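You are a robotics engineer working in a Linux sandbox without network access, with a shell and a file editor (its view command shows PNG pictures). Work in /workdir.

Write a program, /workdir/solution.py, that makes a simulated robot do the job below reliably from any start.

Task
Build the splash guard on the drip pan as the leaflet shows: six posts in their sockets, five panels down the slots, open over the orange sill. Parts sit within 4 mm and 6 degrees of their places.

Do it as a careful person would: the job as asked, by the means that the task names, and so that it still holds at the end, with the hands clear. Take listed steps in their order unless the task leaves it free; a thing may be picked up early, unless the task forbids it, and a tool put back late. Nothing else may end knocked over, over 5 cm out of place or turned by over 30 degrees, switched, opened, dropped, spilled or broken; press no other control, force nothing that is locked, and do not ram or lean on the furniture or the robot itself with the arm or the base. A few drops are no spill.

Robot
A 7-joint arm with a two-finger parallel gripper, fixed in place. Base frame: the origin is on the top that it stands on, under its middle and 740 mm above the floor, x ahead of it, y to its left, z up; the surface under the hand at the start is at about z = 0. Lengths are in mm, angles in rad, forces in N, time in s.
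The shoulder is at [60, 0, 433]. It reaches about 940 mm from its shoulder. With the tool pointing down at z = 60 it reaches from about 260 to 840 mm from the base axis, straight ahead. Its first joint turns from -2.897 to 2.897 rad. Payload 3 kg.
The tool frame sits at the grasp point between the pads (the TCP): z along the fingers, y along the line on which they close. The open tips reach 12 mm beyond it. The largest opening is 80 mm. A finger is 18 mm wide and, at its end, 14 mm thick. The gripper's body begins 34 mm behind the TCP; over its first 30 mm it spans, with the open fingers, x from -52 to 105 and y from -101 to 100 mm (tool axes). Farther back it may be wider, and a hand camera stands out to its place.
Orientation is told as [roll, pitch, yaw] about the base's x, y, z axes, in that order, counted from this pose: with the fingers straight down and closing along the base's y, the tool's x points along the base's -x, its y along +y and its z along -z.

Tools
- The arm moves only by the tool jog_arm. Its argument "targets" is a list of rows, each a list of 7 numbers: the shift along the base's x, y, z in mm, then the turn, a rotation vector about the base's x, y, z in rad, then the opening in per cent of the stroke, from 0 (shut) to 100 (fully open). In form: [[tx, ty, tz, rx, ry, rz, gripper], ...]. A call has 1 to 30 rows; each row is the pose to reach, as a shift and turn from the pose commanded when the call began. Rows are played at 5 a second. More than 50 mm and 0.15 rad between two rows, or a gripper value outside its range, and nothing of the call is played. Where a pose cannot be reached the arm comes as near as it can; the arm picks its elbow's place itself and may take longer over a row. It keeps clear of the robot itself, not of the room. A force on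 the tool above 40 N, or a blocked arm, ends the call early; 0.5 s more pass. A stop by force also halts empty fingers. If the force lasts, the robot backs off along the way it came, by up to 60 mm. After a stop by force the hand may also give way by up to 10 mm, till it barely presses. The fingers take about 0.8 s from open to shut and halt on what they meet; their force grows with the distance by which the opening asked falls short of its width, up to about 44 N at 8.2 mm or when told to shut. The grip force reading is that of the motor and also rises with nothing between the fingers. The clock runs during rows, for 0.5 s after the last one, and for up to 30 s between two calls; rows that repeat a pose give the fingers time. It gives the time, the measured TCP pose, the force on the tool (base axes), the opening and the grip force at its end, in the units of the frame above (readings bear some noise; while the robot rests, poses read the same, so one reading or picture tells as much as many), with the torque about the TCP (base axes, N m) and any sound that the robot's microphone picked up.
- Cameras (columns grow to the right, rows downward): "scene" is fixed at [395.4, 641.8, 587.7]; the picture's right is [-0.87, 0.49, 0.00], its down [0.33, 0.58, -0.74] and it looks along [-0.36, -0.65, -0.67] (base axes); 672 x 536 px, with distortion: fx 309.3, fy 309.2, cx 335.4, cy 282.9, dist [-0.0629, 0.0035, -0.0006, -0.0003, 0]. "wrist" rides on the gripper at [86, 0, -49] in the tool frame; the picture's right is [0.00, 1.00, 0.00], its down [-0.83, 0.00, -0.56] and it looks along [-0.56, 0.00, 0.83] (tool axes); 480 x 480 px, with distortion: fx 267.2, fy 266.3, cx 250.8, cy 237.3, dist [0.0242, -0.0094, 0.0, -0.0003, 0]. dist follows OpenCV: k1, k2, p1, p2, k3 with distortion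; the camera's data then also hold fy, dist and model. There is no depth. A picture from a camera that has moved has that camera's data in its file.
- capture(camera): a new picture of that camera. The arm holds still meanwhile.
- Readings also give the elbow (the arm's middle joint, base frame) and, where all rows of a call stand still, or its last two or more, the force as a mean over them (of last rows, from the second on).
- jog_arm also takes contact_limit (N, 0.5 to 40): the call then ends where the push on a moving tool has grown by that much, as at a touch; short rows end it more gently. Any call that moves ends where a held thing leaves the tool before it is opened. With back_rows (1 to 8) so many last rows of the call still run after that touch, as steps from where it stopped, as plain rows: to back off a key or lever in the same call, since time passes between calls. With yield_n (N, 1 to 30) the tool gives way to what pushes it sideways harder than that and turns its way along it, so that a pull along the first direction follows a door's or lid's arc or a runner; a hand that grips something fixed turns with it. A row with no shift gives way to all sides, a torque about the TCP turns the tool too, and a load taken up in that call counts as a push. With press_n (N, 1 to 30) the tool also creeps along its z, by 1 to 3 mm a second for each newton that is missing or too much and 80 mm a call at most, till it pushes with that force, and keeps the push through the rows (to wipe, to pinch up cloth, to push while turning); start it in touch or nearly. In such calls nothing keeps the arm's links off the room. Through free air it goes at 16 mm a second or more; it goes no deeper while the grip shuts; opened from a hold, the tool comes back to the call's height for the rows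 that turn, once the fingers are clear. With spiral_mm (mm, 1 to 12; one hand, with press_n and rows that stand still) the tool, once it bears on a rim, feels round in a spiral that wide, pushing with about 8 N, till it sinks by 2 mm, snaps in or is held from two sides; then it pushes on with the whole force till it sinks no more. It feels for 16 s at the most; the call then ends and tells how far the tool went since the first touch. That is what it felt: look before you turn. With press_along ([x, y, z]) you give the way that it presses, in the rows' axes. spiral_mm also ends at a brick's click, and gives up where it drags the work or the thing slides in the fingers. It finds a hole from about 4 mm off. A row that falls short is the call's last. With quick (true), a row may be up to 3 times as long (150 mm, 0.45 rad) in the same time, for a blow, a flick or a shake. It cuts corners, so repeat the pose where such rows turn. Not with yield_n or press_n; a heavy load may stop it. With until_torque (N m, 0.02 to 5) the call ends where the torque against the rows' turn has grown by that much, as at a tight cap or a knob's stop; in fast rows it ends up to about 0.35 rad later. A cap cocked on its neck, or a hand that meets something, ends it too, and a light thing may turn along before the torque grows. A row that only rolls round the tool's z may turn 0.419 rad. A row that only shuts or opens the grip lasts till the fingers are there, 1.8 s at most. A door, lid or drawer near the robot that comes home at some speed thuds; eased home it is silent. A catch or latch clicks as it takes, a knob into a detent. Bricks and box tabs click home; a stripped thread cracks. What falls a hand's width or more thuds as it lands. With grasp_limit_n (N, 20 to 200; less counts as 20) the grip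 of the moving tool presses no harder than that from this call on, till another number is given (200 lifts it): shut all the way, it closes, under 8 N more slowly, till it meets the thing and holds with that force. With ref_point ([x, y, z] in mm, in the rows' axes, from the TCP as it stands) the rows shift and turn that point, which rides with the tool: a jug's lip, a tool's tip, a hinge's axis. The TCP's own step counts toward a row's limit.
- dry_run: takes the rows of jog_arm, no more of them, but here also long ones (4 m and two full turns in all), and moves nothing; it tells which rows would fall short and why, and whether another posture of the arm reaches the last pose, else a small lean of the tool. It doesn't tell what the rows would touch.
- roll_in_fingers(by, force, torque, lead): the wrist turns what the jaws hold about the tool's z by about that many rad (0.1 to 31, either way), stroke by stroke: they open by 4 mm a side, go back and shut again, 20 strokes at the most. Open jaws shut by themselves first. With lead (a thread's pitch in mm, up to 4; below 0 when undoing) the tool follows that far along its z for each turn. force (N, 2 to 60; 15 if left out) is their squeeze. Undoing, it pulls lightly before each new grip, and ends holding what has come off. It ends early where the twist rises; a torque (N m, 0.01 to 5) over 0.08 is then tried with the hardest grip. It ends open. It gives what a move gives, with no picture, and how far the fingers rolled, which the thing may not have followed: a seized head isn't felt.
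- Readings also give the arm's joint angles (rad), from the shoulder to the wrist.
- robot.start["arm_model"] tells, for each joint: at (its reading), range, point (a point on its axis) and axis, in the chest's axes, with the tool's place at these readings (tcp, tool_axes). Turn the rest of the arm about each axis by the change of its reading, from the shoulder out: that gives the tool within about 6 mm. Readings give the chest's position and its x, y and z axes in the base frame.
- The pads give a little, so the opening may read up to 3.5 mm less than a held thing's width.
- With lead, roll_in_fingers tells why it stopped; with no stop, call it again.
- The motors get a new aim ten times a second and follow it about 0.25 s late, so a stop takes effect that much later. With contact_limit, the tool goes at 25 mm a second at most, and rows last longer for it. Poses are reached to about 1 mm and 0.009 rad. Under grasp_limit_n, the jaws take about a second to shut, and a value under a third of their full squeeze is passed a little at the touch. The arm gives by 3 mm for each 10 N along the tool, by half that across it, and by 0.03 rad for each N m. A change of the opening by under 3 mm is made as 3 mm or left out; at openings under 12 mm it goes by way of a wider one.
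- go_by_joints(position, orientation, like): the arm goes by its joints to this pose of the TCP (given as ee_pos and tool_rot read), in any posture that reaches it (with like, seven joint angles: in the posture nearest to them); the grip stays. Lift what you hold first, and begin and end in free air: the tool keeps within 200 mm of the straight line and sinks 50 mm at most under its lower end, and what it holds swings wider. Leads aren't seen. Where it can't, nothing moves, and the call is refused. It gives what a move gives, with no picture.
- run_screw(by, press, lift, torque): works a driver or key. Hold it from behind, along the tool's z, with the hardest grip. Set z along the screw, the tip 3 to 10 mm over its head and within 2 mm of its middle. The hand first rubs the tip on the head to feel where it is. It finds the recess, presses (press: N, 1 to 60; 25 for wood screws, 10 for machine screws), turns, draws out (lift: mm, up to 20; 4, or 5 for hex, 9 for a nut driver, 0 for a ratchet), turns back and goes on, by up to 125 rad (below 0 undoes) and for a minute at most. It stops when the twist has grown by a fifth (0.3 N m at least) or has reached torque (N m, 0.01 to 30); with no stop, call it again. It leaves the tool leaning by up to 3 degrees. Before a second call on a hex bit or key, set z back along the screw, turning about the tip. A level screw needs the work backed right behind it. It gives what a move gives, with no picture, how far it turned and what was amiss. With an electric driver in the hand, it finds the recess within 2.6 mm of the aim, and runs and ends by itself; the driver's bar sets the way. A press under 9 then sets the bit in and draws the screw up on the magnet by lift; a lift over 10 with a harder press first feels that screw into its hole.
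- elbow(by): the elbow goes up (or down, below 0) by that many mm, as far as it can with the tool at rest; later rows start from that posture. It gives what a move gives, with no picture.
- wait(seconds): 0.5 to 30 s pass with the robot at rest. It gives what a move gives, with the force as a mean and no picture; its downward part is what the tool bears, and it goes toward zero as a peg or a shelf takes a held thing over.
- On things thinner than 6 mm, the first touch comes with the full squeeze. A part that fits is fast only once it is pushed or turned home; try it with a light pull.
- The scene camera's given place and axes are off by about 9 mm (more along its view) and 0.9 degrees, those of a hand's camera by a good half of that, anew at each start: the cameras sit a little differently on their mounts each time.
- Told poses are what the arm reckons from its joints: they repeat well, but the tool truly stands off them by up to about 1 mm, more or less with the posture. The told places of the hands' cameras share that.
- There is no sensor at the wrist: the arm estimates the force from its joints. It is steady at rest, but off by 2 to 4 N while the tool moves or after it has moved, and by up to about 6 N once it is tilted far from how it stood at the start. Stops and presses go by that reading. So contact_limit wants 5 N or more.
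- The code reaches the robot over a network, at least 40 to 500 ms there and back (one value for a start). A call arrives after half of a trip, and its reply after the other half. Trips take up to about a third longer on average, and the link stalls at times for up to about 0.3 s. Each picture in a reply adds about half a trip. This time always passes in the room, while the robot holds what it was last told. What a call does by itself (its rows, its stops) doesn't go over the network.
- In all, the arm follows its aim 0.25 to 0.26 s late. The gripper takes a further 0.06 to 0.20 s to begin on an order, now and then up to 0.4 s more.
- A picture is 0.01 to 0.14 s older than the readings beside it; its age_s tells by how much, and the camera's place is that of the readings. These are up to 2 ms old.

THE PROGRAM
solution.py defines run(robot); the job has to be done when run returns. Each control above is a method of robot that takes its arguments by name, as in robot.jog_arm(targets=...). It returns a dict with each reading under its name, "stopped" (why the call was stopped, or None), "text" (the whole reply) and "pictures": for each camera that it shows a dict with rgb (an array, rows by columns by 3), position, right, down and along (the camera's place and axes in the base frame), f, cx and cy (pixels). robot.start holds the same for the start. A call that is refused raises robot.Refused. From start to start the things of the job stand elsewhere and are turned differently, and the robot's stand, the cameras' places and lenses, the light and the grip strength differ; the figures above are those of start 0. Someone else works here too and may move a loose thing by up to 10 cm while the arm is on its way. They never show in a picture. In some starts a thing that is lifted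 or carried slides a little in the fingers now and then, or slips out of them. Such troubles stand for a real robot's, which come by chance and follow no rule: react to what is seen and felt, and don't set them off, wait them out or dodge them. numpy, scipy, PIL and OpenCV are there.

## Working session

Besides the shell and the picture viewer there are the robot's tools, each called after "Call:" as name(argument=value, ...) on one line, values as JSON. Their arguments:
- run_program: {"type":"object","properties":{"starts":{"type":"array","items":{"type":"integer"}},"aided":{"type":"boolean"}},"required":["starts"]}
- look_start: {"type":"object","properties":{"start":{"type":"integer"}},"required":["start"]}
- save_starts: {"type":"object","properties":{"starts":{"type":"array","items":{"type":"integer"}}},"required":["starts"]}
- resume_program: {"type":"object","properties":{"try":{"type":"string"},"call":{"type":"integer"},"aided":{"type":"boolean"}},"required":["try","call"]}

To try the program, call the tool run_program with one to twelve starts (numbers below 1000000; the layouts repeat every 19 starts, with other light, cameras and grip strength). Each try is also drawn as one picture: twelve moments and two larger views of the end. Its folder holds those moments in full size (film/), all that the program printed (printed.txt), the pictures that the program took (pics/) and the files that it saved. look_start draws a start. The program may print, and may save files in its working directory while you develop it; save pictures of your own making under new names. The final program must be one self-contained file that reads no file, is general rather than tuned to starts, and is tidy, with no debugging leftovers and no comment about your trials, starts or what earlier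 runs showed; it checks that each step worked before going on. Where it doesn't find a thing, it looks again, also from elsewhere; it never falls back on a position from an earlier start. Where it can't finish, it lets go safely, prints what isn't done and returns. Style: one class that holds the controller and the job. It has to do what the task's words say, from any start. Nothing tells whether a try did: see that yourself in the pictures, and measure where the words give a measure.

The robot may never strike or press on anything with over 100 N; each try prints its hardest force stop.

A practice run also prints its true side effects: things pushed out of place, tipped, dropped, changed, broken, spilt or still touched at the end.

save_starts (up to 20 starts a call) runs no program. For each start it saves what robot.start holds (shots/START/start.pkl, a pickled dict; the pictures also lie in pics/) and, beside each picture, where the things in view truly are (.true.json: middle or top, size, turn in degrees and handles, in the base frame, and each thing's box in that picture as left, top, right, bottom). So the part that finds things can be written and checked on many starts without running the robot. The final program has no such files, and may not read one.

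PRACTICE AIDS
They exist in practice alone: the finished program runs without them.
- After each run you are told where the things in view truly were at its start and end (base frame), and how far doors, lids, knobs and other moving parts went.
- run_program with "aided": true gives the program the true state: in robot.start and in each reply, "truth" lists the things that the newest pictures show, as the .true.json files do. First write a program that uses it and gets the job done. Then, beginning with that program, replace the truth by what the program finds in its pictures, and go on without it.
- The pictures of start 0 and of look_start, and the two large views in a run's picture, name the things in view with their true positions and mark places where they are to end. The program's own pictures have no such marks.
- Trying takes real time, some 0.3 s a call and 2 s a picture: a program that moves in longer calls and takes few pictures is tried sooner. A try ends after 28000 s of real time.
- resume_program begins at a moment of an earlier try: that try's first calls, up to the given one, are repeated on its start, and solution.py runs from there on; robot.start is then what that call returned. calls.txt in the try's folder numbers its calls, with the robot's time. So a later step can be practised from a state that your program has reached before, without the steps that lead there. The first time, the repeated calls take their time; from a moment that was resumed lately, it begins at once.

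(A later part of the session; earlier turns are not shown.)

```bash
cd /workdir && cat src/30_motion.py
```

```text
# ---------------------------------------------------------------- the controller and the job

class Setback(Exception):
    """A step did not work; the job may look again and retry it."""


class OutOfReach(Setback):
    """The arm has no way to where a step needs it."""


class GuardBuilder:
    """Drives the arm and builds the guard."""

    CLEAR_Z = 128.0     # nothing on the board stands higher

    def __init__(self, robot):
        self.robot = robot
        self.chain = arm_chain(robot.start)
        self.note(robot.start)
        self.aim = self.tool
        self.opening = min(self.width, STROKE)
        self.mount = inverse(self.tool) @ camera_frame(robot.start["pictures"]["wrist"])
        self.mount_error = np.zeros(6)
        self.board = None
        self.board_doubt = 30.0
        self.pan = None
        self.calibrated = False
        self.posts, self.panels = post_kind(), panel_kind()
        self.pinched = pinched_kind(self.panels)
        self.held = None
        self.lost_at = None
        self.misses = []
        self.random = np.random.default_rng(0)

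    # ------------------------------------------------------------ moving

    def note(self, reply):
        self.tool = pose(reply["ee_pos"], Rotation.from_euler("xyz", reply["tool_rot"]).as_matrix() @ DOWNWARD)
        self.joints = np.array(reply["joint angles"], float)
        self.force = np.array(reply["wrist_force"], float)
        self.width = reply["gripper_width"]
        self.stopped = reply["stopped"]

    def rows_to(self, targets, step):
        """Poses that lead from the present aim through the targets in straight lines."""
        poses, start = [], self.aim
        for target in targets:
            shift, spin = target[:3, 3] - start[:3, 3], turn_vector(target[:3, :3] @ start[:3, :3].T)
            count = max(1, math.ceil(max(np.linalg.norm(shift) / step, np.linalg.norm(spin) / 0.12)))
            poses += [pose(start[:3, 3] + share * shift, turn(share * spin) @ start[:3, :3])
                      for share in np.arange(1, count + 1) / count]
            start = target
        return poses

    def as_rows(self, poses):
        return [np.r_[frame[:3, 3] - self.aim[:3, 3], turn_vector(frame[:3, :3] @ self.aim[:3, :3].T),
                      100 * self.opening / STROKE].tolist() for frame in poses]

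    def jog(self, *targets, step=35.0, **options):
        """Straight moves; tells whether they ran to their end."""
        poses = self.rows_to(targets, step)
        for first in range(0, len(poses), 30):
            batch = poses[first:first + 30]
            self.note(self.robot.jog_arm(targets=self.as_rows(batch), **options))
            distance, angle = gap(self.tool, batch[-1])
            if self.stopped or distance > 4 or angle > 0.04:
                self.aim = self.tool
                return False
            self.aim = batch[-1]
        return True

    def glide(self, *targets, **options):
        """Straight moves through free air."""
        if not self.jog(*targets, targets[-1], targets[-1], **options):
            raise Setback(self.stopped or "the hand falls short of its aim")

    def can_jog(self, *targets):
        return not self.robot.dry_run(targets=self.as_rows(targets)).get("would fall short")

    def set_opening(self, opening):
        self.opening = opening
        self.note(self.robot.jog_arm(targets=self.as_rows([self.aim] * 2)))

    def arm_clearance(self, places, axes):
        """Distance of the arm from the workplace; till the board is found, the wall may stand in any direction."""
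        centres, radii = arm_spheres(places, axes)
        if self.board is None:
            reach = np.linalg.norm((centres - self.chain.points[0])[..., :2], axis=-1)
            local = np.stack([0 * reach, reach - 270, centres[..., 2]], -1)
            return (np.minimum(box_distance(local, WORKPLACE[:2]), centres[..., 2] - self.CLEAR_Z) - radii).min(1)
        local = apply(inverse(self.board), centres) + (0, self.board_doubt, 0)
        guard = apply(inverse(self.board), self.pan[:3, 3]) + GUARD_BOX
        stores = [kind.store for kind in (self.posts, self.panels) if kind.stock is None or kind.stock]
        return (box_distance(local, np.vstack([WORKPLACE, [guard] + stores])) - radii).min(1)

    def own_clearance(self, tools, places, axes):
        """How far the hand and the wrist keep from the distance that the robot demands from its own body."""
        hand = tools @ np.array([(0, 60, -70, 1), (0, -60, -70, 1), (0, 0, -70, 1), (*CAMERA_AT, 1), (0, 0, 0, 1)]).T
        offsets = hand[:, :3] - self.chain.points[0, :, None]
        column = np.linalg.norm(offsets[:, :2], axis=1) - (141, 141, 141, 120, 120) - 6 * (hand[:, 2] < 160)
        shoulder = np.linalg.norm(offsets, axis=1) - (210, 210, 210, 190, 260)
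        wrist = np.linalg.norm(places[:, 4] + 60 * axes[:, 5] - places[:, 0] - 65 * axes[:, 1], axis=1) - 168
        low = np.abs(tools[:, :3] @ np.array([(0, 85, -45, 1), (0, -85, -45, 1), (95, 0, -40, 1)]).T)
        stand = (low - np.array([[150], [192], [118]])).max(1)
        return np.minimum.reduce([column.min(1), shoulder.min(1), wrist, 4 * stand.min(1)])

    def rate_paths(self, paths, extra):
        """For straight paths that end in free air: the costs of a spread of postures for each, and their joints there."""
        extra = np.broadcast_to(extra, len(paths))
        open_paths = np.isfinite(extra) | (np.arange(len(paths)) == 0)
        costs, joints = self.rate_postures(np.array(paths)[open_paths])
        rows = np.cumsum(open_paths) - 1
        return costs[rows] + extra[:, None], joints[rows]

    def rate_postures(self, paths):
        seeds = np.array([np.vstack([seed_joints(self.chain, path[0]), self.joints]) for path in paths])
        joints, cost = seeds.reshape(-1, 7), 0.0
        for k in range(paths.shape[1]):
            previous = joints
            joints, miss = solve_joints(self.chain, np.repeat(paths[:, k], seeds.shape[1], 0), joints, 5 if k else 22)
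            tools, places, axes = forward(self.chain, joints)
            room, own_room = self.arm_clearance(places, axes), self.own_clearance(tools, places, axes)
            margin = np.minimum(joints - self.chain.low, self.chain.high - joints).min(1)
            here = (np.maximum(60 - room, 0) / 20) ** 2 + (np.maximum(0.3 - margin, 0) / 0.12) ** 2
            here += (np.maximum(1.0 - joints[:, 3], 0) / 0.2) ** 2
            here += (np.maximum(620 - places[:, 3, 2], 0) / 150) ** 2 + np.abs(joints[:, 4]) / 2
            here += (np.maximum(22 - own_room, 0) / 10) ** 2
            if k:
                here += (np.abs(joints - previous).max(1) / 0.35) ** 2
            bad = (miss > 1.5) | (room < 15) | (margin < 0.03) | (own_room < 0)
            cost = np.maximum(cost, np.where(bad, np.inf, here))
        cost = cost + 0.35 * np.abs(joints - self.joints).max(1) + 0.1 * np.abs(joints - self.joints).sum(1)
        return cost.reshape(seeds.shape[:2]), joints.reshape(seeds.shape)

    def swing_faults(self, starts, ends):
        """For moves by the joints: by how many mm each comes too near to something (0 if it is clear)."""
        shares = np.linspace(0, 1, 15)[:, None, None]
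        tools, places, axes = forward(self.chain, (starts + shares * (ends - starts)).reshape(-1, 7))
        hull = np.vstack([[(x, y, z) for x in (-32, 32) for y in (-102, 102) for z in (-34, -110)],
                          [(105, 0, -34), (0, 54, 12), (0, -54, 12)]]
                         + ([apply(self.held.frame, self.held.kind.corners)] if self.held else []))
        points = np.einsum("nij,kj->nki", tools[:, :3, :3], hull) + tools[:, None, :3, 3]
        rooms = [self.arm_clearance(places, axes) - 15, self.own_clearance(tools, places, axes),
                 points[..., 2].min(1) - self.CLEAR_Z]
        if self.board is not None:
            local = apply(inverse(self.board), points)
            beside = np.maximum(np.abs(local[..., 0]) - LEAFLET[-1, 0], local[..., 2] - LEAFLET[-1, 2])
            ahead = 0.88 * (np.interp(local[..., 2], LEAFLET[[0, -1], 2], LEAFLET[[0, -1], 1]) - local[..., 1])
            rooms.append(np.maximum(beside, ahead).min(1) - 15)
        rooms = np.stack(rooms).reshape(len(rooms), len(shares), -1)
        places = tools[:, :3, 3].reshape(len(shares), -1, 3)
        sag = np.minimum(places[0, :, 2], places[-1, :, 2]) - places[..., 2].min(0) - 35
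        stray = np.linalg.norm(places - places[0] - shares * (places[-1] - places[0]), axis=2).max(0) - 160
        allowed = np.minimum(np.minimum(rooms[:, 0], rooms[:, -1]), 0)
        faults = np.maximum.reduce([(allowed - rooms.min(1)).max(0) - 2, sag, stray, np.zeros_like(sag)])
        return faults, rooms[:, -1].min(0)

    def halfway_postures(self, start, end, count):
        """Postures scattered between two others, most with the hand on a raised arc round the column."""
        shares, wildness = self.random.uniform(0.25, 0.75, (count, 1)), np.linspace(0.05, 1, count)[:, None]
        seeds = start + shares * (end - start) + wildness * self.random.normal(0, (0.6, 0.4, 0.6, 0.4, 0.6, 0.4, 0.3), (count, 7))
        first, last = forward(self.chain, np.array([start, end]))[0]
        column = self.chain.points[0] * (1, 1, 0)
        polar = [(math.atan2(y, x), math.hypot(x, y), z) for x, y, z in (first[:3, 3] - column, last[:3, 3] - column)]
        scatter = wildness * self.random.uniform((-0.3, -130, -20), (0.3, 130, 160), (count, 3))
        bearing, radius, height = ((1 - shares) * polar[0] + shares * polar[1] + scatter).T
        targets = forward(self.chain, seeds)[0]
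        pointing = (1 - shares) * first[:3, 2] + shares * last[:3, 2]
        targets[:, :3, :3] = turn(turn_between(targets[:, :3, 2], pointing)) @ targets[:, :3, :3]
        targets[:, :3, 3] = column + radius[:, None] * heading(bearing) + height[:, None] * UP
        postures = solve_joints(self.chain, targets, seeds, 6)[0]
        postures[::4] = seeds[::4]
        return np.clip(postures, self.chain.low + (0.15, 0.4, 0.15, 0.5, 0.15, 0.1, 0.1),
                       self.chain.high - (0.15, 0.4, 0.15, 0.1, 0.15, 1.3, 0.1))

    def route(self, start, end, depth=3):
        """Postures that lead clear of everything from one posture to another, or None."""
        if self.swing_faults(start[None], end[None])[0][0] == 0:
            return [end]
        if depth == 0:
            return None
        vias = self.halfway_postures(start, end, 300)
        lean = 1 + forward(self.chain, vias)[0][:, 2, 2]
        first, room = self.swing_faults(np.broadcast_to(start, vias.shape), vias)
        second, _ = self.swing_faults(vias, np.broadcast_to(end, vias.shape))
        length = np.linalg.norm(vias - start, axis=1) + np.linalg.norm(vias - end, axis=1) + 3 * lean
        cost = np.where(room > 8, length + (first + second) / 10 + 3 * (first + second > 0), np.inf)
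        for k in np.argsort(cost)[:2]:
            outward = np.isfinite(cost[k]) and self.route(start, vias[k], depth - 1)
            onward = outward and self.route(vias[k], end, depth - 1)
            if onward:
                return outward + onward
        return None

    def tool_at(self, joints):
        return forward(self.chain, joints[None])[0][0]

    def swing(self, target, joints, splits=3):
        """One move by the joints, made in halves if it is long or refused; tells whether it got to that posture."""
        if np.abs(joints - self.joints)[:6].max() < 1.3:
            angles = Rotation.from_matrix(target[:3, :3] @ DOWNWARD).as_euler("xyz")
            try:
                self.note(self.robot.go_by_joints(position=target[:3, 3].tolist(), orientation=angles.tolist(),
                                                  like=joints.tolist()))
            except self.robot.Refused:
                splits -= 1
            else:
                self.aim = self.tool if self.stopped else target
                if self.stopped:
                    raise Setback(self.stopped)
                return np.abs(joints - self.joints).max() < 0.35
        halfway = (self.joints + joints) / 2
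        return splits > 0 and self.swing(self.tool_at(halfway), halfway, splits) and self.swing(target, joints, splits)

    def travel(self, target, joints):
        """Goes through free air to the target, in the posture given; tells whether it got there."""
        for _ in range(3):
            postures = self.route(self.joints, joints)
            if postures and all(self.swing(self.tool_at(via), via) for via in postures[:-1]):
                return self.swing(target, joints)
        return False

    def path_costs(self, paths, extra):
        """What each path costs in its best posture, with its extra cost."""
        return self.rate_paths(paths, extra)[0].min(1)

    def travel_to_best(self, paths, extra=0.0):
        """Goes to the free end of the cheapest path and tells which one that is."""
        costs, joints = self.rate_paths(paths, extra)
        for _ in range(10):
            k, seed = np.unravel_index(costs.argmin(), costs.shape)
            if not np.isfinite(costs[k, seed]):
                break
            if self.travel(paths[k][-1], joints[k, seed]) and (len(paths[k]) == 1 or self.can_jog(*paths[k][-2::-1])):
                return k
            costs[k] += np.where(np.abs(joints[k] - joints[k, seed]).max(1) < 0.6, np.inf, 2.0)
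        raise OutOfReach("no posture of the arm gets there")

    def seat(self, kind, number):
        return self.pan @ kind.seats[number]

    def standing_parts(self, kind):
        return (kind.stock or []) + [self.seat(kind, number) for number in kind.placed]

    def obstacles(self, without=None):
        """Points on everything tall that the hand has to keep clear of."""
        return np.vstack([apply(self.board, LEAFLET)] + [apply(frame, kind.points) for kind in (self.posts, self.panels)
                                                         for frame in self.standing_parts(kind) if frame is not without])

    def ground_under(self, points):
        """The height of the bench, the board or the pan under each point."""
        local = apply(inverse(self.board), points)[..., None, :2]
        over = ((local > GROUND[:, 0, :2]) & (local < GROUND[:, 1, :2])).all(-1)
        apothem = (apply(inverse(self.pan), points) @ heading((np.arange(6) + 0.5) * np.pi / 3).T).max(-1)
        pan = np.select([apothem < PAN_INSIDE, apothem < PAN_OUTSIDE], [PAN_FLOOR_Z, RIM_Z], 0.0)
        return np.maximum((over * GROUND[:, 1, 2]).max(-1), pan)

    def ground_room(self, frame, points):
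        """How far these points of the frame keep above the ground."""
        points = apply(frame, points)
        return (points[:, 2] - self.ground_under(points)).min()

    def crowding(self, tools, without=None, opening=28.0):
        """A cost for how near the hand comes to things in each of these poses."""
        points, boxes = self.obstacles(without), np.vstack([HAND_BOXES, [finger_box(opening)]])
        room = np.array([min(box_distance(apply(inverse(tool), points), boxes).min(), self.ground_room(tool, HAND_POINTS))
                         for tool in tools])
        return np.where(room < 3, np.inf, (np.maximum(18 - room, 0) / 8) ** 2)

    def rise(self, kind, part, tool):
        """How far the hand has to lift the part to be above everything on the board."""
        return self.CLEAR_Z + 8 - np.vstack([apply(tool, HAND_POINTS), apply(part, kind.corners)])[:, 2].min()

    def lift_path(self, kind, part, grasp, draw=30.0):
        """Poses from a grip that draw the part out and lift it into free air, away from the robot's column if that is near."""
        tool = part @ grasp
        free = shifted(tool, draw * (part[:3, 2] if part[2, 2] > 0.6 else UP))
        offset = (tool[:3, 3] - self.chain.points[0]) * (1, 1, 0)
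        away = offset * max(300 / np.linalg.norm(offset) - 1, 0)
        rise = self.rise(kind, part, tool) - (free[2, 3] - tool[2, 3])
        return [tool, free] + [shifted(free, share * (away + UP * rise)) for share in (0.4, 0.7, 1.0)]

    def seat_path(self, kind, seat, held):
        """Poses from the seat up: to just over its mouth, to where the camera sees it, into free air; and a cost.

        Where the hand has no room at the seat itself, the path begins as much higher as the part may drop.
        """
        tool = seat @ inverse(held)
        costs = self.crowding([shifted(tool, UP * drop) for drop in kind.drops]) + np.sqrt(kind.drops)
        outward = seat[:3, 1] * np.sign(seat[:3, 1] @ (seat[:3, 3] - self.chain.points[0]))
        aside = kind.step_aside * outward - kind.step_back * tool[:3, 2] * (1, 1, 0)
        return [shifted(tool, UP * kind.drops[costs.argmin()]), shifted(tool, UP * (kind.entry + 7)),
                shifted(tool, aside + UP * kind.hover),
                shifted(tool, aside + UP * max(118, self.rise(kind, seat, tool)))], costs.min()

    # ------------------------------------------------------------ looking

    def look(self):
        view = make_view(self.robot.capture(camera="wrist")["pictures"]["wrist"], self.mount, self.mount_error)
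        self.tool = view.tool
        return view

    def look_at_scene(self):
        return make_view(self.robot.capture(camera="scene")["pictures"]["scene"])

    def look_from(self, eye, yaws, tilt=0.0):
        """A picture with the hand camera at eye(yaw), for whichever of the yaws suits the arm best."""
        tools = [hand_pose((0, 0, 0), yaw, tilt) for yaw in yaws]
        tools = [shifted(tool, eye(yaw) - tool[:3, :3] @ CAMERA_AT) for tool, yaw in zip(tools, yaws)]
        self.travel_to_best([[tool] for tool in tools], 0.0 if self.board is None else self.crowding(tools))
        return self.look()

    def views_of(self, point, height, lead, yaws=np.arange(12) * np.pi / 6):
        """Up to three pictures of the point from that much higher and that much short of it, from different sides."""
        for _ in range(3):
            try:
                view = self.look_from(lambda yaw: point + height * UP - lead * heading(yaw), yaws)
            except OutOfReach:
                return
            yield view
            yaws = yaws[heading(yaws) @ view.tool[:3, 0] > -0.6]
            if not len(yaws):
                return

    def find_board(self):
        """The board's rough frame from the posts in its holder, and where to expect the pan on it."""
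        views = [make_view(self.robot.start["pictures"][camera]) for camera in ("scene", "wrist")]
        bearings = [-1.1, 0.4, -0.4]
        while True:
            holder, share = search_holder(views, (450, -50), 550)
            if share > 0.55:
                break
            if not bearings:
                raise Setback("the kit is not to be seen")
            views = [self.look_from(lambda yaw: self.chain.points[0] * (1, 1, 0) + 230 * heading(yaw) + 320 * UP,
                                    [bearings.pop()]), self.look_at_scene()]
        if holder[:3, 3] @ holder[:3, 1] < 0:
            holder = holder @ upright((0, 0, 0), np.pi)
        self.board = holder @ pose(-HOLDER_AT)
        self.pan = self.board @ pose(PAN_AT)

    def calibrate(self):
        """Finds how the hand camera sits on its mount, by rolling the wrist over the pan."""
        middle = self.pan[:3, 3] * (1, 1, 0)
        bearing = math.atan2(*(middle - self.chain.points[0])[1::-1])
        if self.width < STROKE - 1:
            self.set_opening(STROKE)
        self.travel_to_best([[hand_pose(middle + 250 * UP, bearing + turned)] for turned in (-0.8, -0.4, 0.0)])
        views = [self.look()]
        for roll in np.linspace(self.joints[6], max(self.joints[6] - 3.6, self.chain.low[6] + 0.1), 4)[1:]:
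            joints = np.r_[self.joints[:6], roll]
            self.travel(self.tool_at(joints), joints)
            views.append(self.look())
        pans = [pan for pan in (search_pan(view, middle, 320, 8) for view in views) if pan is not None]
        fitted = fit_mount(views, pans[-1] if pans else self.pan)
        if fitted is None:
            raise Setback("the views of the pan do not agree")
        self.mount_error, pan = fitted
        self.pan = upright(np.r_[pan[:2, 3], RIM_Z], yaw_of(pan))
        self.calibrated = True
```

```bash
cd /workdir && cat src/40_job.py src/42_handling.py src/48_work.py
```

```text
    def sight_corners(self, view, half):
        """Where the view shows the pan's corners, each by its empty socket or by the top of its post."""
        corners = {}
        for number, socket in enumerate(SOCKETS):
            if number in self.posts.placed:
                frame = locate_post(view, self.seat(self.posts, number), half)
            else:
                frame = locate_disc(view, self.pan @ socket, half)
            if frame is not None:
                corners[number] = np.r_[frame[:2, 3], RIM_Z]
        return corners

    def track_pan(self, view, seat):
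        """Brings the pan's frame up to date, trusting most the corners next to the seat."""
        corners = self.sight_corners(view, 8)
        places = apply(self.pan, SOCKET_PLACES)
        distances = np.linalg.norm((places - seat[:3, 3])[:, :2], axis=1)
        if not any(distances[number] < SOCKET_CIRCLE * 0.6 for number in corners):
            raise Setback("the pan is not where it was")
        weights = [math.exp(-distance / 50) if number in corners else 1e-4 for number, distance in enumerate(distances)]
        self.pan = align(SOCKET_PLACES, np.array([corners.get(number, place) for number, place in enumerate(places)]), weights)

    def find_pan(self):
        """Finds the pan anew, wherever it has been moved, and returns a picture of all of it."""
        for _ in range(3):
            for view in self.views_of(self.pan[:3, 3], 340, 130):
                pan = search_pan(view, self.pan[:3, 3], 300, 6, with_posts=True)
                if pan is not None:
                    moved_by, self.pan = gap(pan, self.pan)[0], pan
                    if moved_by < 80:
                        return view
                    break
            else:
                pan = search_pan(self.look_at_scene(), self.pan[:3, 3], 400, 10)
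                self.pan = self.pan if pan is None else pan
        raise Setback("the pan is not to be seen")

    def survey_holder(self):
        """The posts that stand in the holder, nearest first."""
        centre = apply(self.board, HOLDER_AT + UP * HOLDER_TOP_Z)
        for view in self.views_of(centre, 220, 90):
            tops = [fit_post_top(view, top) for top, _ in spot_post_tops(view, centre, 150, 10)]
            sockets = apply(self.pan, SOCKET_PLACES)
            tops = [top for top, share in tops
                    if share > 0.5 and np.linalg.norm((sockets - top[:3, 3])[:, :2], axis=1).min() > 25]
            if len(tops) == len(HOLDER_GRID):
                seen, holes = np.array([top[:3, 3] * (1, 1, 0) for top in tops]), np.c_[HOLDER_GRID, np.zeros(6)] + HOLDER_AT
                expected = apply(self.board, holes)
                expected += seen.mean(0) - expected.mean(0)
                self.board = align(holes[np.linalg.norm(expected - seen[:, None], axis=2).argmin(1)], seen)
                self.board_doubt = 0.0
            if tops:
                return sorted(tops, key=self.reach_to)
        return []

    def survey_rack(self):
        """The panels that stand in the rack, farthest first."""
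        rack = self.board @ pose(RACK_AT + UP * RACK_TOP_Z)
        for view in self.views_of(rack[:3, 3], 230, 110, yaw_of(rack) + np.array([-1, 1]) * np.pi / 2):
            tops = [fit_panel_top(view, top) for top, mark in spot_panel_tops(view, rack, 40, 140, 7) if mark > 0.5]
            tops = [top for top, share in tops if share > 0.8]
            if tops:
                return sorted(tops, key=self.reach_to, reverse=True)
        return []

    def reach_to(self, frame):
        return np.linalg.norm((frame[:3, 3] - self.chain.points[0])[:2])

    # ------------------------------------------------------------ handling a part

    def misses_at(self, frame):
        """How often a grip has failed at about this place."""
        return sum(np.linalg.norm(place - frame[:3, 3]) < 20 for place in self.misses)

    def grip(self, kind, part, tool=None):
        """Shuts the fingers on the part, which they meet as the tool would in that pose."""
        self.set_opening(0)
        self.held = Record(kind=kind, frame=inverse(self.tool if tool is None else tool) @ part)
        self.held.home = self.tool @ self.held.frame
        self.check_grip()
        self.misses.pop()

    def check_grip(self):
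        if abs(self.width - self.held.kind.thickness) > 2:
            raise Setback(f"the {self.held.kind.name} is not in the fingers")

    def fetch(self, kind, part, seat, draw=30.0):
        """Takes a part from the stock, with a grip that also suits the seat."""
        self.misses.append(part[:3, 3])
        paths, costs = zip(*(self.seat_path(kind, seat, inverse(grasp)) for grasp in kind.grasps))
        seating = self.path_costs(paths, costs).reshape(-1, len(kind.turns)).min(1).repeat(len(kind.turns))
        paths = [self.lift_path(kind, part, grasp, draw) for grasp in kind.grasps]
        choice = self.travel_to_best(paths, seating + kind.grasp_costs + self.crowding([path[0] for path in paths], part))
        self.opening = kind.opening
        self.glide(paths[choice][2 if kind is self.posts else -1])
        seen = kind.locate(self.look(), part, 8) if part[2, 2] > 0.999 else part
        if seen is None:
            raise Setback(f"the {kind.name} is not where it was")
        path = self.lift_path(kind, seen, kind.grasps[choice], draw)
        self.glide(path[1])
        self.glide(path[0], step=5, contact_limit=12)
        self.grip(kind, seen)
        kind.stock = [other for other in kind.stock if other is not part]
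        self.glide(path[1], path[-1])
        self.sight_held(self.look())

    def sight_held(self, view):
        """Finds how the part sits in the fingers now, and tells by what angle it has turned there."""
        self.check_grip()
        before = self.held.frame
        frame, mark = fit_held(view, self.held.kind, before)
        if mark > 0.3:
            self.held.frame = frame
        return gap(before, self.held.frame)[1]

    def lower(self, height, limit=8):
        """Lowers the tool to that height, or till something stops it; tells how far above the height it ends."""
        for _ in range(3):
            before = self.tool[2, 3]
            self.jog(shifted(self.aim, UP * (height - self.aim[2, 3])), step=4, contact_limit=limit)
            if self.tool[2, 3] < height + 5 or self.tool[2, 3] > before - 1.5:
                break
        return self.tool[2, 3] - height

    def let_go(self):
        """Opens the fingers. A pinched panel fills their whole stroke, so they are peeled off it, the lower one first."""
        kind, self.held = self.held.kind, None
        if kind is not self.pinched:
            return self.set_opening(kind.opening - 4)
        self.set_opening(STROKE)
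        side = 1 if self.aim[2, 1] > 0 else -1
        pivot = pose((0, side * STROKE / 2, FINGER_TIP))
        peeled = [self.aim @ pivot @ pose(rotation=turn([side * angle, 0, 0])) @ inverse(pivot) for angle in (0.08, 0.16, 0.24)]
        clear = shifted(peeled[-1], 5 * side * self.aim[:3, 1])
        self.glide(*peeled, clear, shifted(clear, -25 * self.aim[:3, 2]), step=10)

    def set_down(self, frames):
        """Puts the held part down at whichever of these frames suits the arm best."""
        kind = self.held.kind
        paths = [self.lift_path(kind, frame, inverse(self.held.frame)) for frame in frames]
        path = paths[self.travel_to_best(paths, self.crowding([path[0] for path in paths]))]
        self.glide(path[1])
        if self.lower(path[0][2, 3] - 2 * OVERSHOOT, 6) > 12:
            raise Setback(f"the {kind.name} does not come to rest")
        self.lost_at = (self.tool @ self.held.frame)[:3, 3]
        self.let_go()
        self.glide(shifted(self.aim, path[1][:3, 3] - path[0][:3, 3]), shifted(self.aim, path[-1][:3, 3] - path[0][:3, 3]))

    def put_back(self):
        """Returns the held part to where it was taken from."""
        kind = self.held.kind
        self.set_down([self.held.home @ turned for turned in kind.turns])
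        kind.stock = None

    def insert(self, kind, number, turned, dither):
        """Sights the seat and lowers the held part into it. Tells how proud it stands, or None if it stays out."""
        for _ in range(3):
            self.glide(self.seat_path(kind, self.seat(kind, number) @ turned, self.held.frame)[0][2])
            view = self.look()
            swivel = self.sight_held(view)
            if kind is not self.pinched:
                self.track_pan(view, self.seat(kind, number))
            if swivel < 0.04:
                break
        seat = self.seat(kind, number) @ pose((*dither, 0)) @ turned
        (bottom, mouth, _, _), _ = self.seat_path(kind, seat, self.held.frame)
        self.glide(shifted(mouth, UP * 8), mouth)
        short = self.lower(bottom[2, 3] - OVERSHOOT) - OVERSHOOT
        self.check_grip()
        if short < 9:
            return self.tool[2, 3] - (seat @ inverse(self.held.frame))[2, 3]
        self.glide(shifted(mouth, UP * 8), step=15)
        return None

    def install(self, number):
        """Puts the held part into that seat and makes sure that it sits there."""
        kind = self.held.kind
        plans = [self.seat_path(kind, self.seat(kind, number) @ turned, self.held.frame) for turned in kind.turns]
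        turned = kind.turns[self.travel_to_best(*zip(*plans))]
        for dither in kind.dithers:
            proud = self.insert(kind, number, turned, dither)
            if proud is not None:
                break
        else:
            raise Setback(f"the {kind.name} does not enter its seat")
        (_, mouth, hover, top), _ = self.seat_path(kind, self.seat(kind, number) @ turned, self.held.frame)
        kind.placed.add(number)
        self.let_go()
        if proud > SEATED:
            self.glide(shifted(self.aim, UP * (top[2, 3] - self.aim[2, 3])))
            self.press_home(kind, number)
        else:
            self.glide(shifted(self.aim, UP * max(32, mouth[2, 3] - self.aim[2, 3])), hover)
        if not self.is_seated(kind, number, self.look()):
            raise Setback(f"the {kind.name} is not seen in its seat")

    def is_seated(self, kind, number, view):
        """Whether the part shows in its seat in this view or, failing that, from close by."""
        seat = self.seat(kind, number)
        if kind.locate(view, seat, 5) is not None:
            return True
        return any(kind.locate(close, seat, 6) is not None for close in self.views_of_seat(seat))

    def views_of_seat(self, seat):
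        return self.views_of(seat[:3, 3], 190, 70, yaw_of(seat) + np.array([2, -2, 1, -1, 3, -3]) * np.pi / 4)

    def press_home(self, kind, number):
        """Pushes a part that stands proud down with the shut fingers, and feels that it is home."""
        seat = self.seat(kind, number)
        self.set_opening(0)
        for offset in kind.press_at:
            tools = [hand_pose(apply(seat, (offset, 0, FINGER_TIP + 9 * abs(tilt))), yaw_of(seat) + quarter * np.pi / 2, tilt)
                     for tilt in (0.0, 0.4) for quarter in range(4)]
            paths = [[shifted(tool, UP * height) for height in (0, 40, 85, 110)] for tool in tools]
            path = paths[self.travel_to_best(paths, np.repeat((0, 8), 4) + self.crowding([path[1] for path in paths]))]
            self.glide(path[2])
            proud = self.lower(path[0][2, 3] - OVERSHOOT, 14) - OVERSHOOT
            self.glide(path[-1])
            if proud < SEATED + 1:
                return
        kind.placed.remove(number)
        self.lost_at = seat[:3, 3]
        raise Setback(f"the {kind.name} does not go home")

    # ------------------------------------------------------------ the job

    def inspect(self):
        """Looks which seats are filled."""
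        view = self.find_pan()
        for kind in (self.posts, self.panels):
            kind.placed -= {number for number in kind.placed if not self.is_seated(kind, number, view)}

    def get_clear(self):
        """Raises the hand into free air from wherever it has stopped."""
        if self.held and abs(self.width - self.held.kind.thickness) > 2:
            self.held, self.lost_at = None, self.tool[:3, 3]
        if not self.held and self.width > 2:
            self.opening = min(max(self.width, 30), STROKE)
        self.jog(shifted(self.aim, UP * max(0, 215 - self.aim[2, 3])))

    def regain_footing(self):
        """After a setback: looks again at what may have changed."""
        self.get_clear()
        self.posts.stock = self.panels.stock = None
        if self.held and self.held.kind is self.pinched:
            self.put_back()
        if self.calibrated:
            self.inspect()

    def missing(self):
        return [(kind, number) for kind in (self.posts, self.panels) for number in range(len(kind.seats))
                if number not in kind.placed]

    def next_seat(self):
        """Posts come before panels, and of each the seat nearest to the wall first."""
        return max(self.missing(), key=lambda item: (item[0] is self.posts, (inverse(self.board) @ self.seat(*item))[1, 3]))

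    def take(self, kind, seat):
        """Gets a part into the fingers, or sees to one that has fallen if the stock has no more."""
        if not kind.stock:
            kind.stock = self.survey_holder() if kind is self.posts else self.survey_rack()
        part = min(kind.stock, key=self.misses_at, default=None)
        if part is None or self.misses_at(part) > 1:
            self.recover(kind)
        else:
            self.fetch(kind, part, seat)

    def step(self):
        """Does the next piece of the job; tells whether all of it is done."""
        if not self.calibrated:
            self.find_board()
            self.find_pan()
            self.calibrate()
        if not self.missing():
            self.inspect()
            return not self.missing()
        kind, number = self.next_seat()
        if self.held and self.held.kind is not kind:
            self.put_back()
        if not self.held:
            self.take(kind, self.seat(kind, number))
        if self.held:
            try:
                self.install(number)
            except OutOfReach:
                self.put_back()
                raise
        return False

    def give_up(self):
        """Lets go safely and tells what is left to do."""
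        try:
            self.get_clear()
            if self.held:
                self.put_back()
        except (Setback, self.robot.Refused) as setback:
            print(f"The hand could not be freed: {setback}.")
        left = [f"{kind.name} {number + 1}" for kind, number in self.missing()]
        print("Not done:", f"not in place: {', '.join(left)}." if left else "the last look over the guard.")

    def build(self):
        """Works step by step, as long as setbacks are followed by progress."""
        patience, fewest, is_upset = PATIENCE, len(self.missing()), False
        while patience:
            patience -= 1
            try:
                if is_upset:
                    self.regain_footing()
                    is_upset = False
                if self.step():
                    return print("The splash guard is built.")
            except (Setback, self.robot.Refused) as setback:
                print(f"Setback: {setback}.")
                is_upset = True
            if len(self.missing()) < fewest:
                patience, fewest = PATIENCE, len(self.missing())
        self.give_up()


def run(robot):
    GuardBuilder(robot).build()
```

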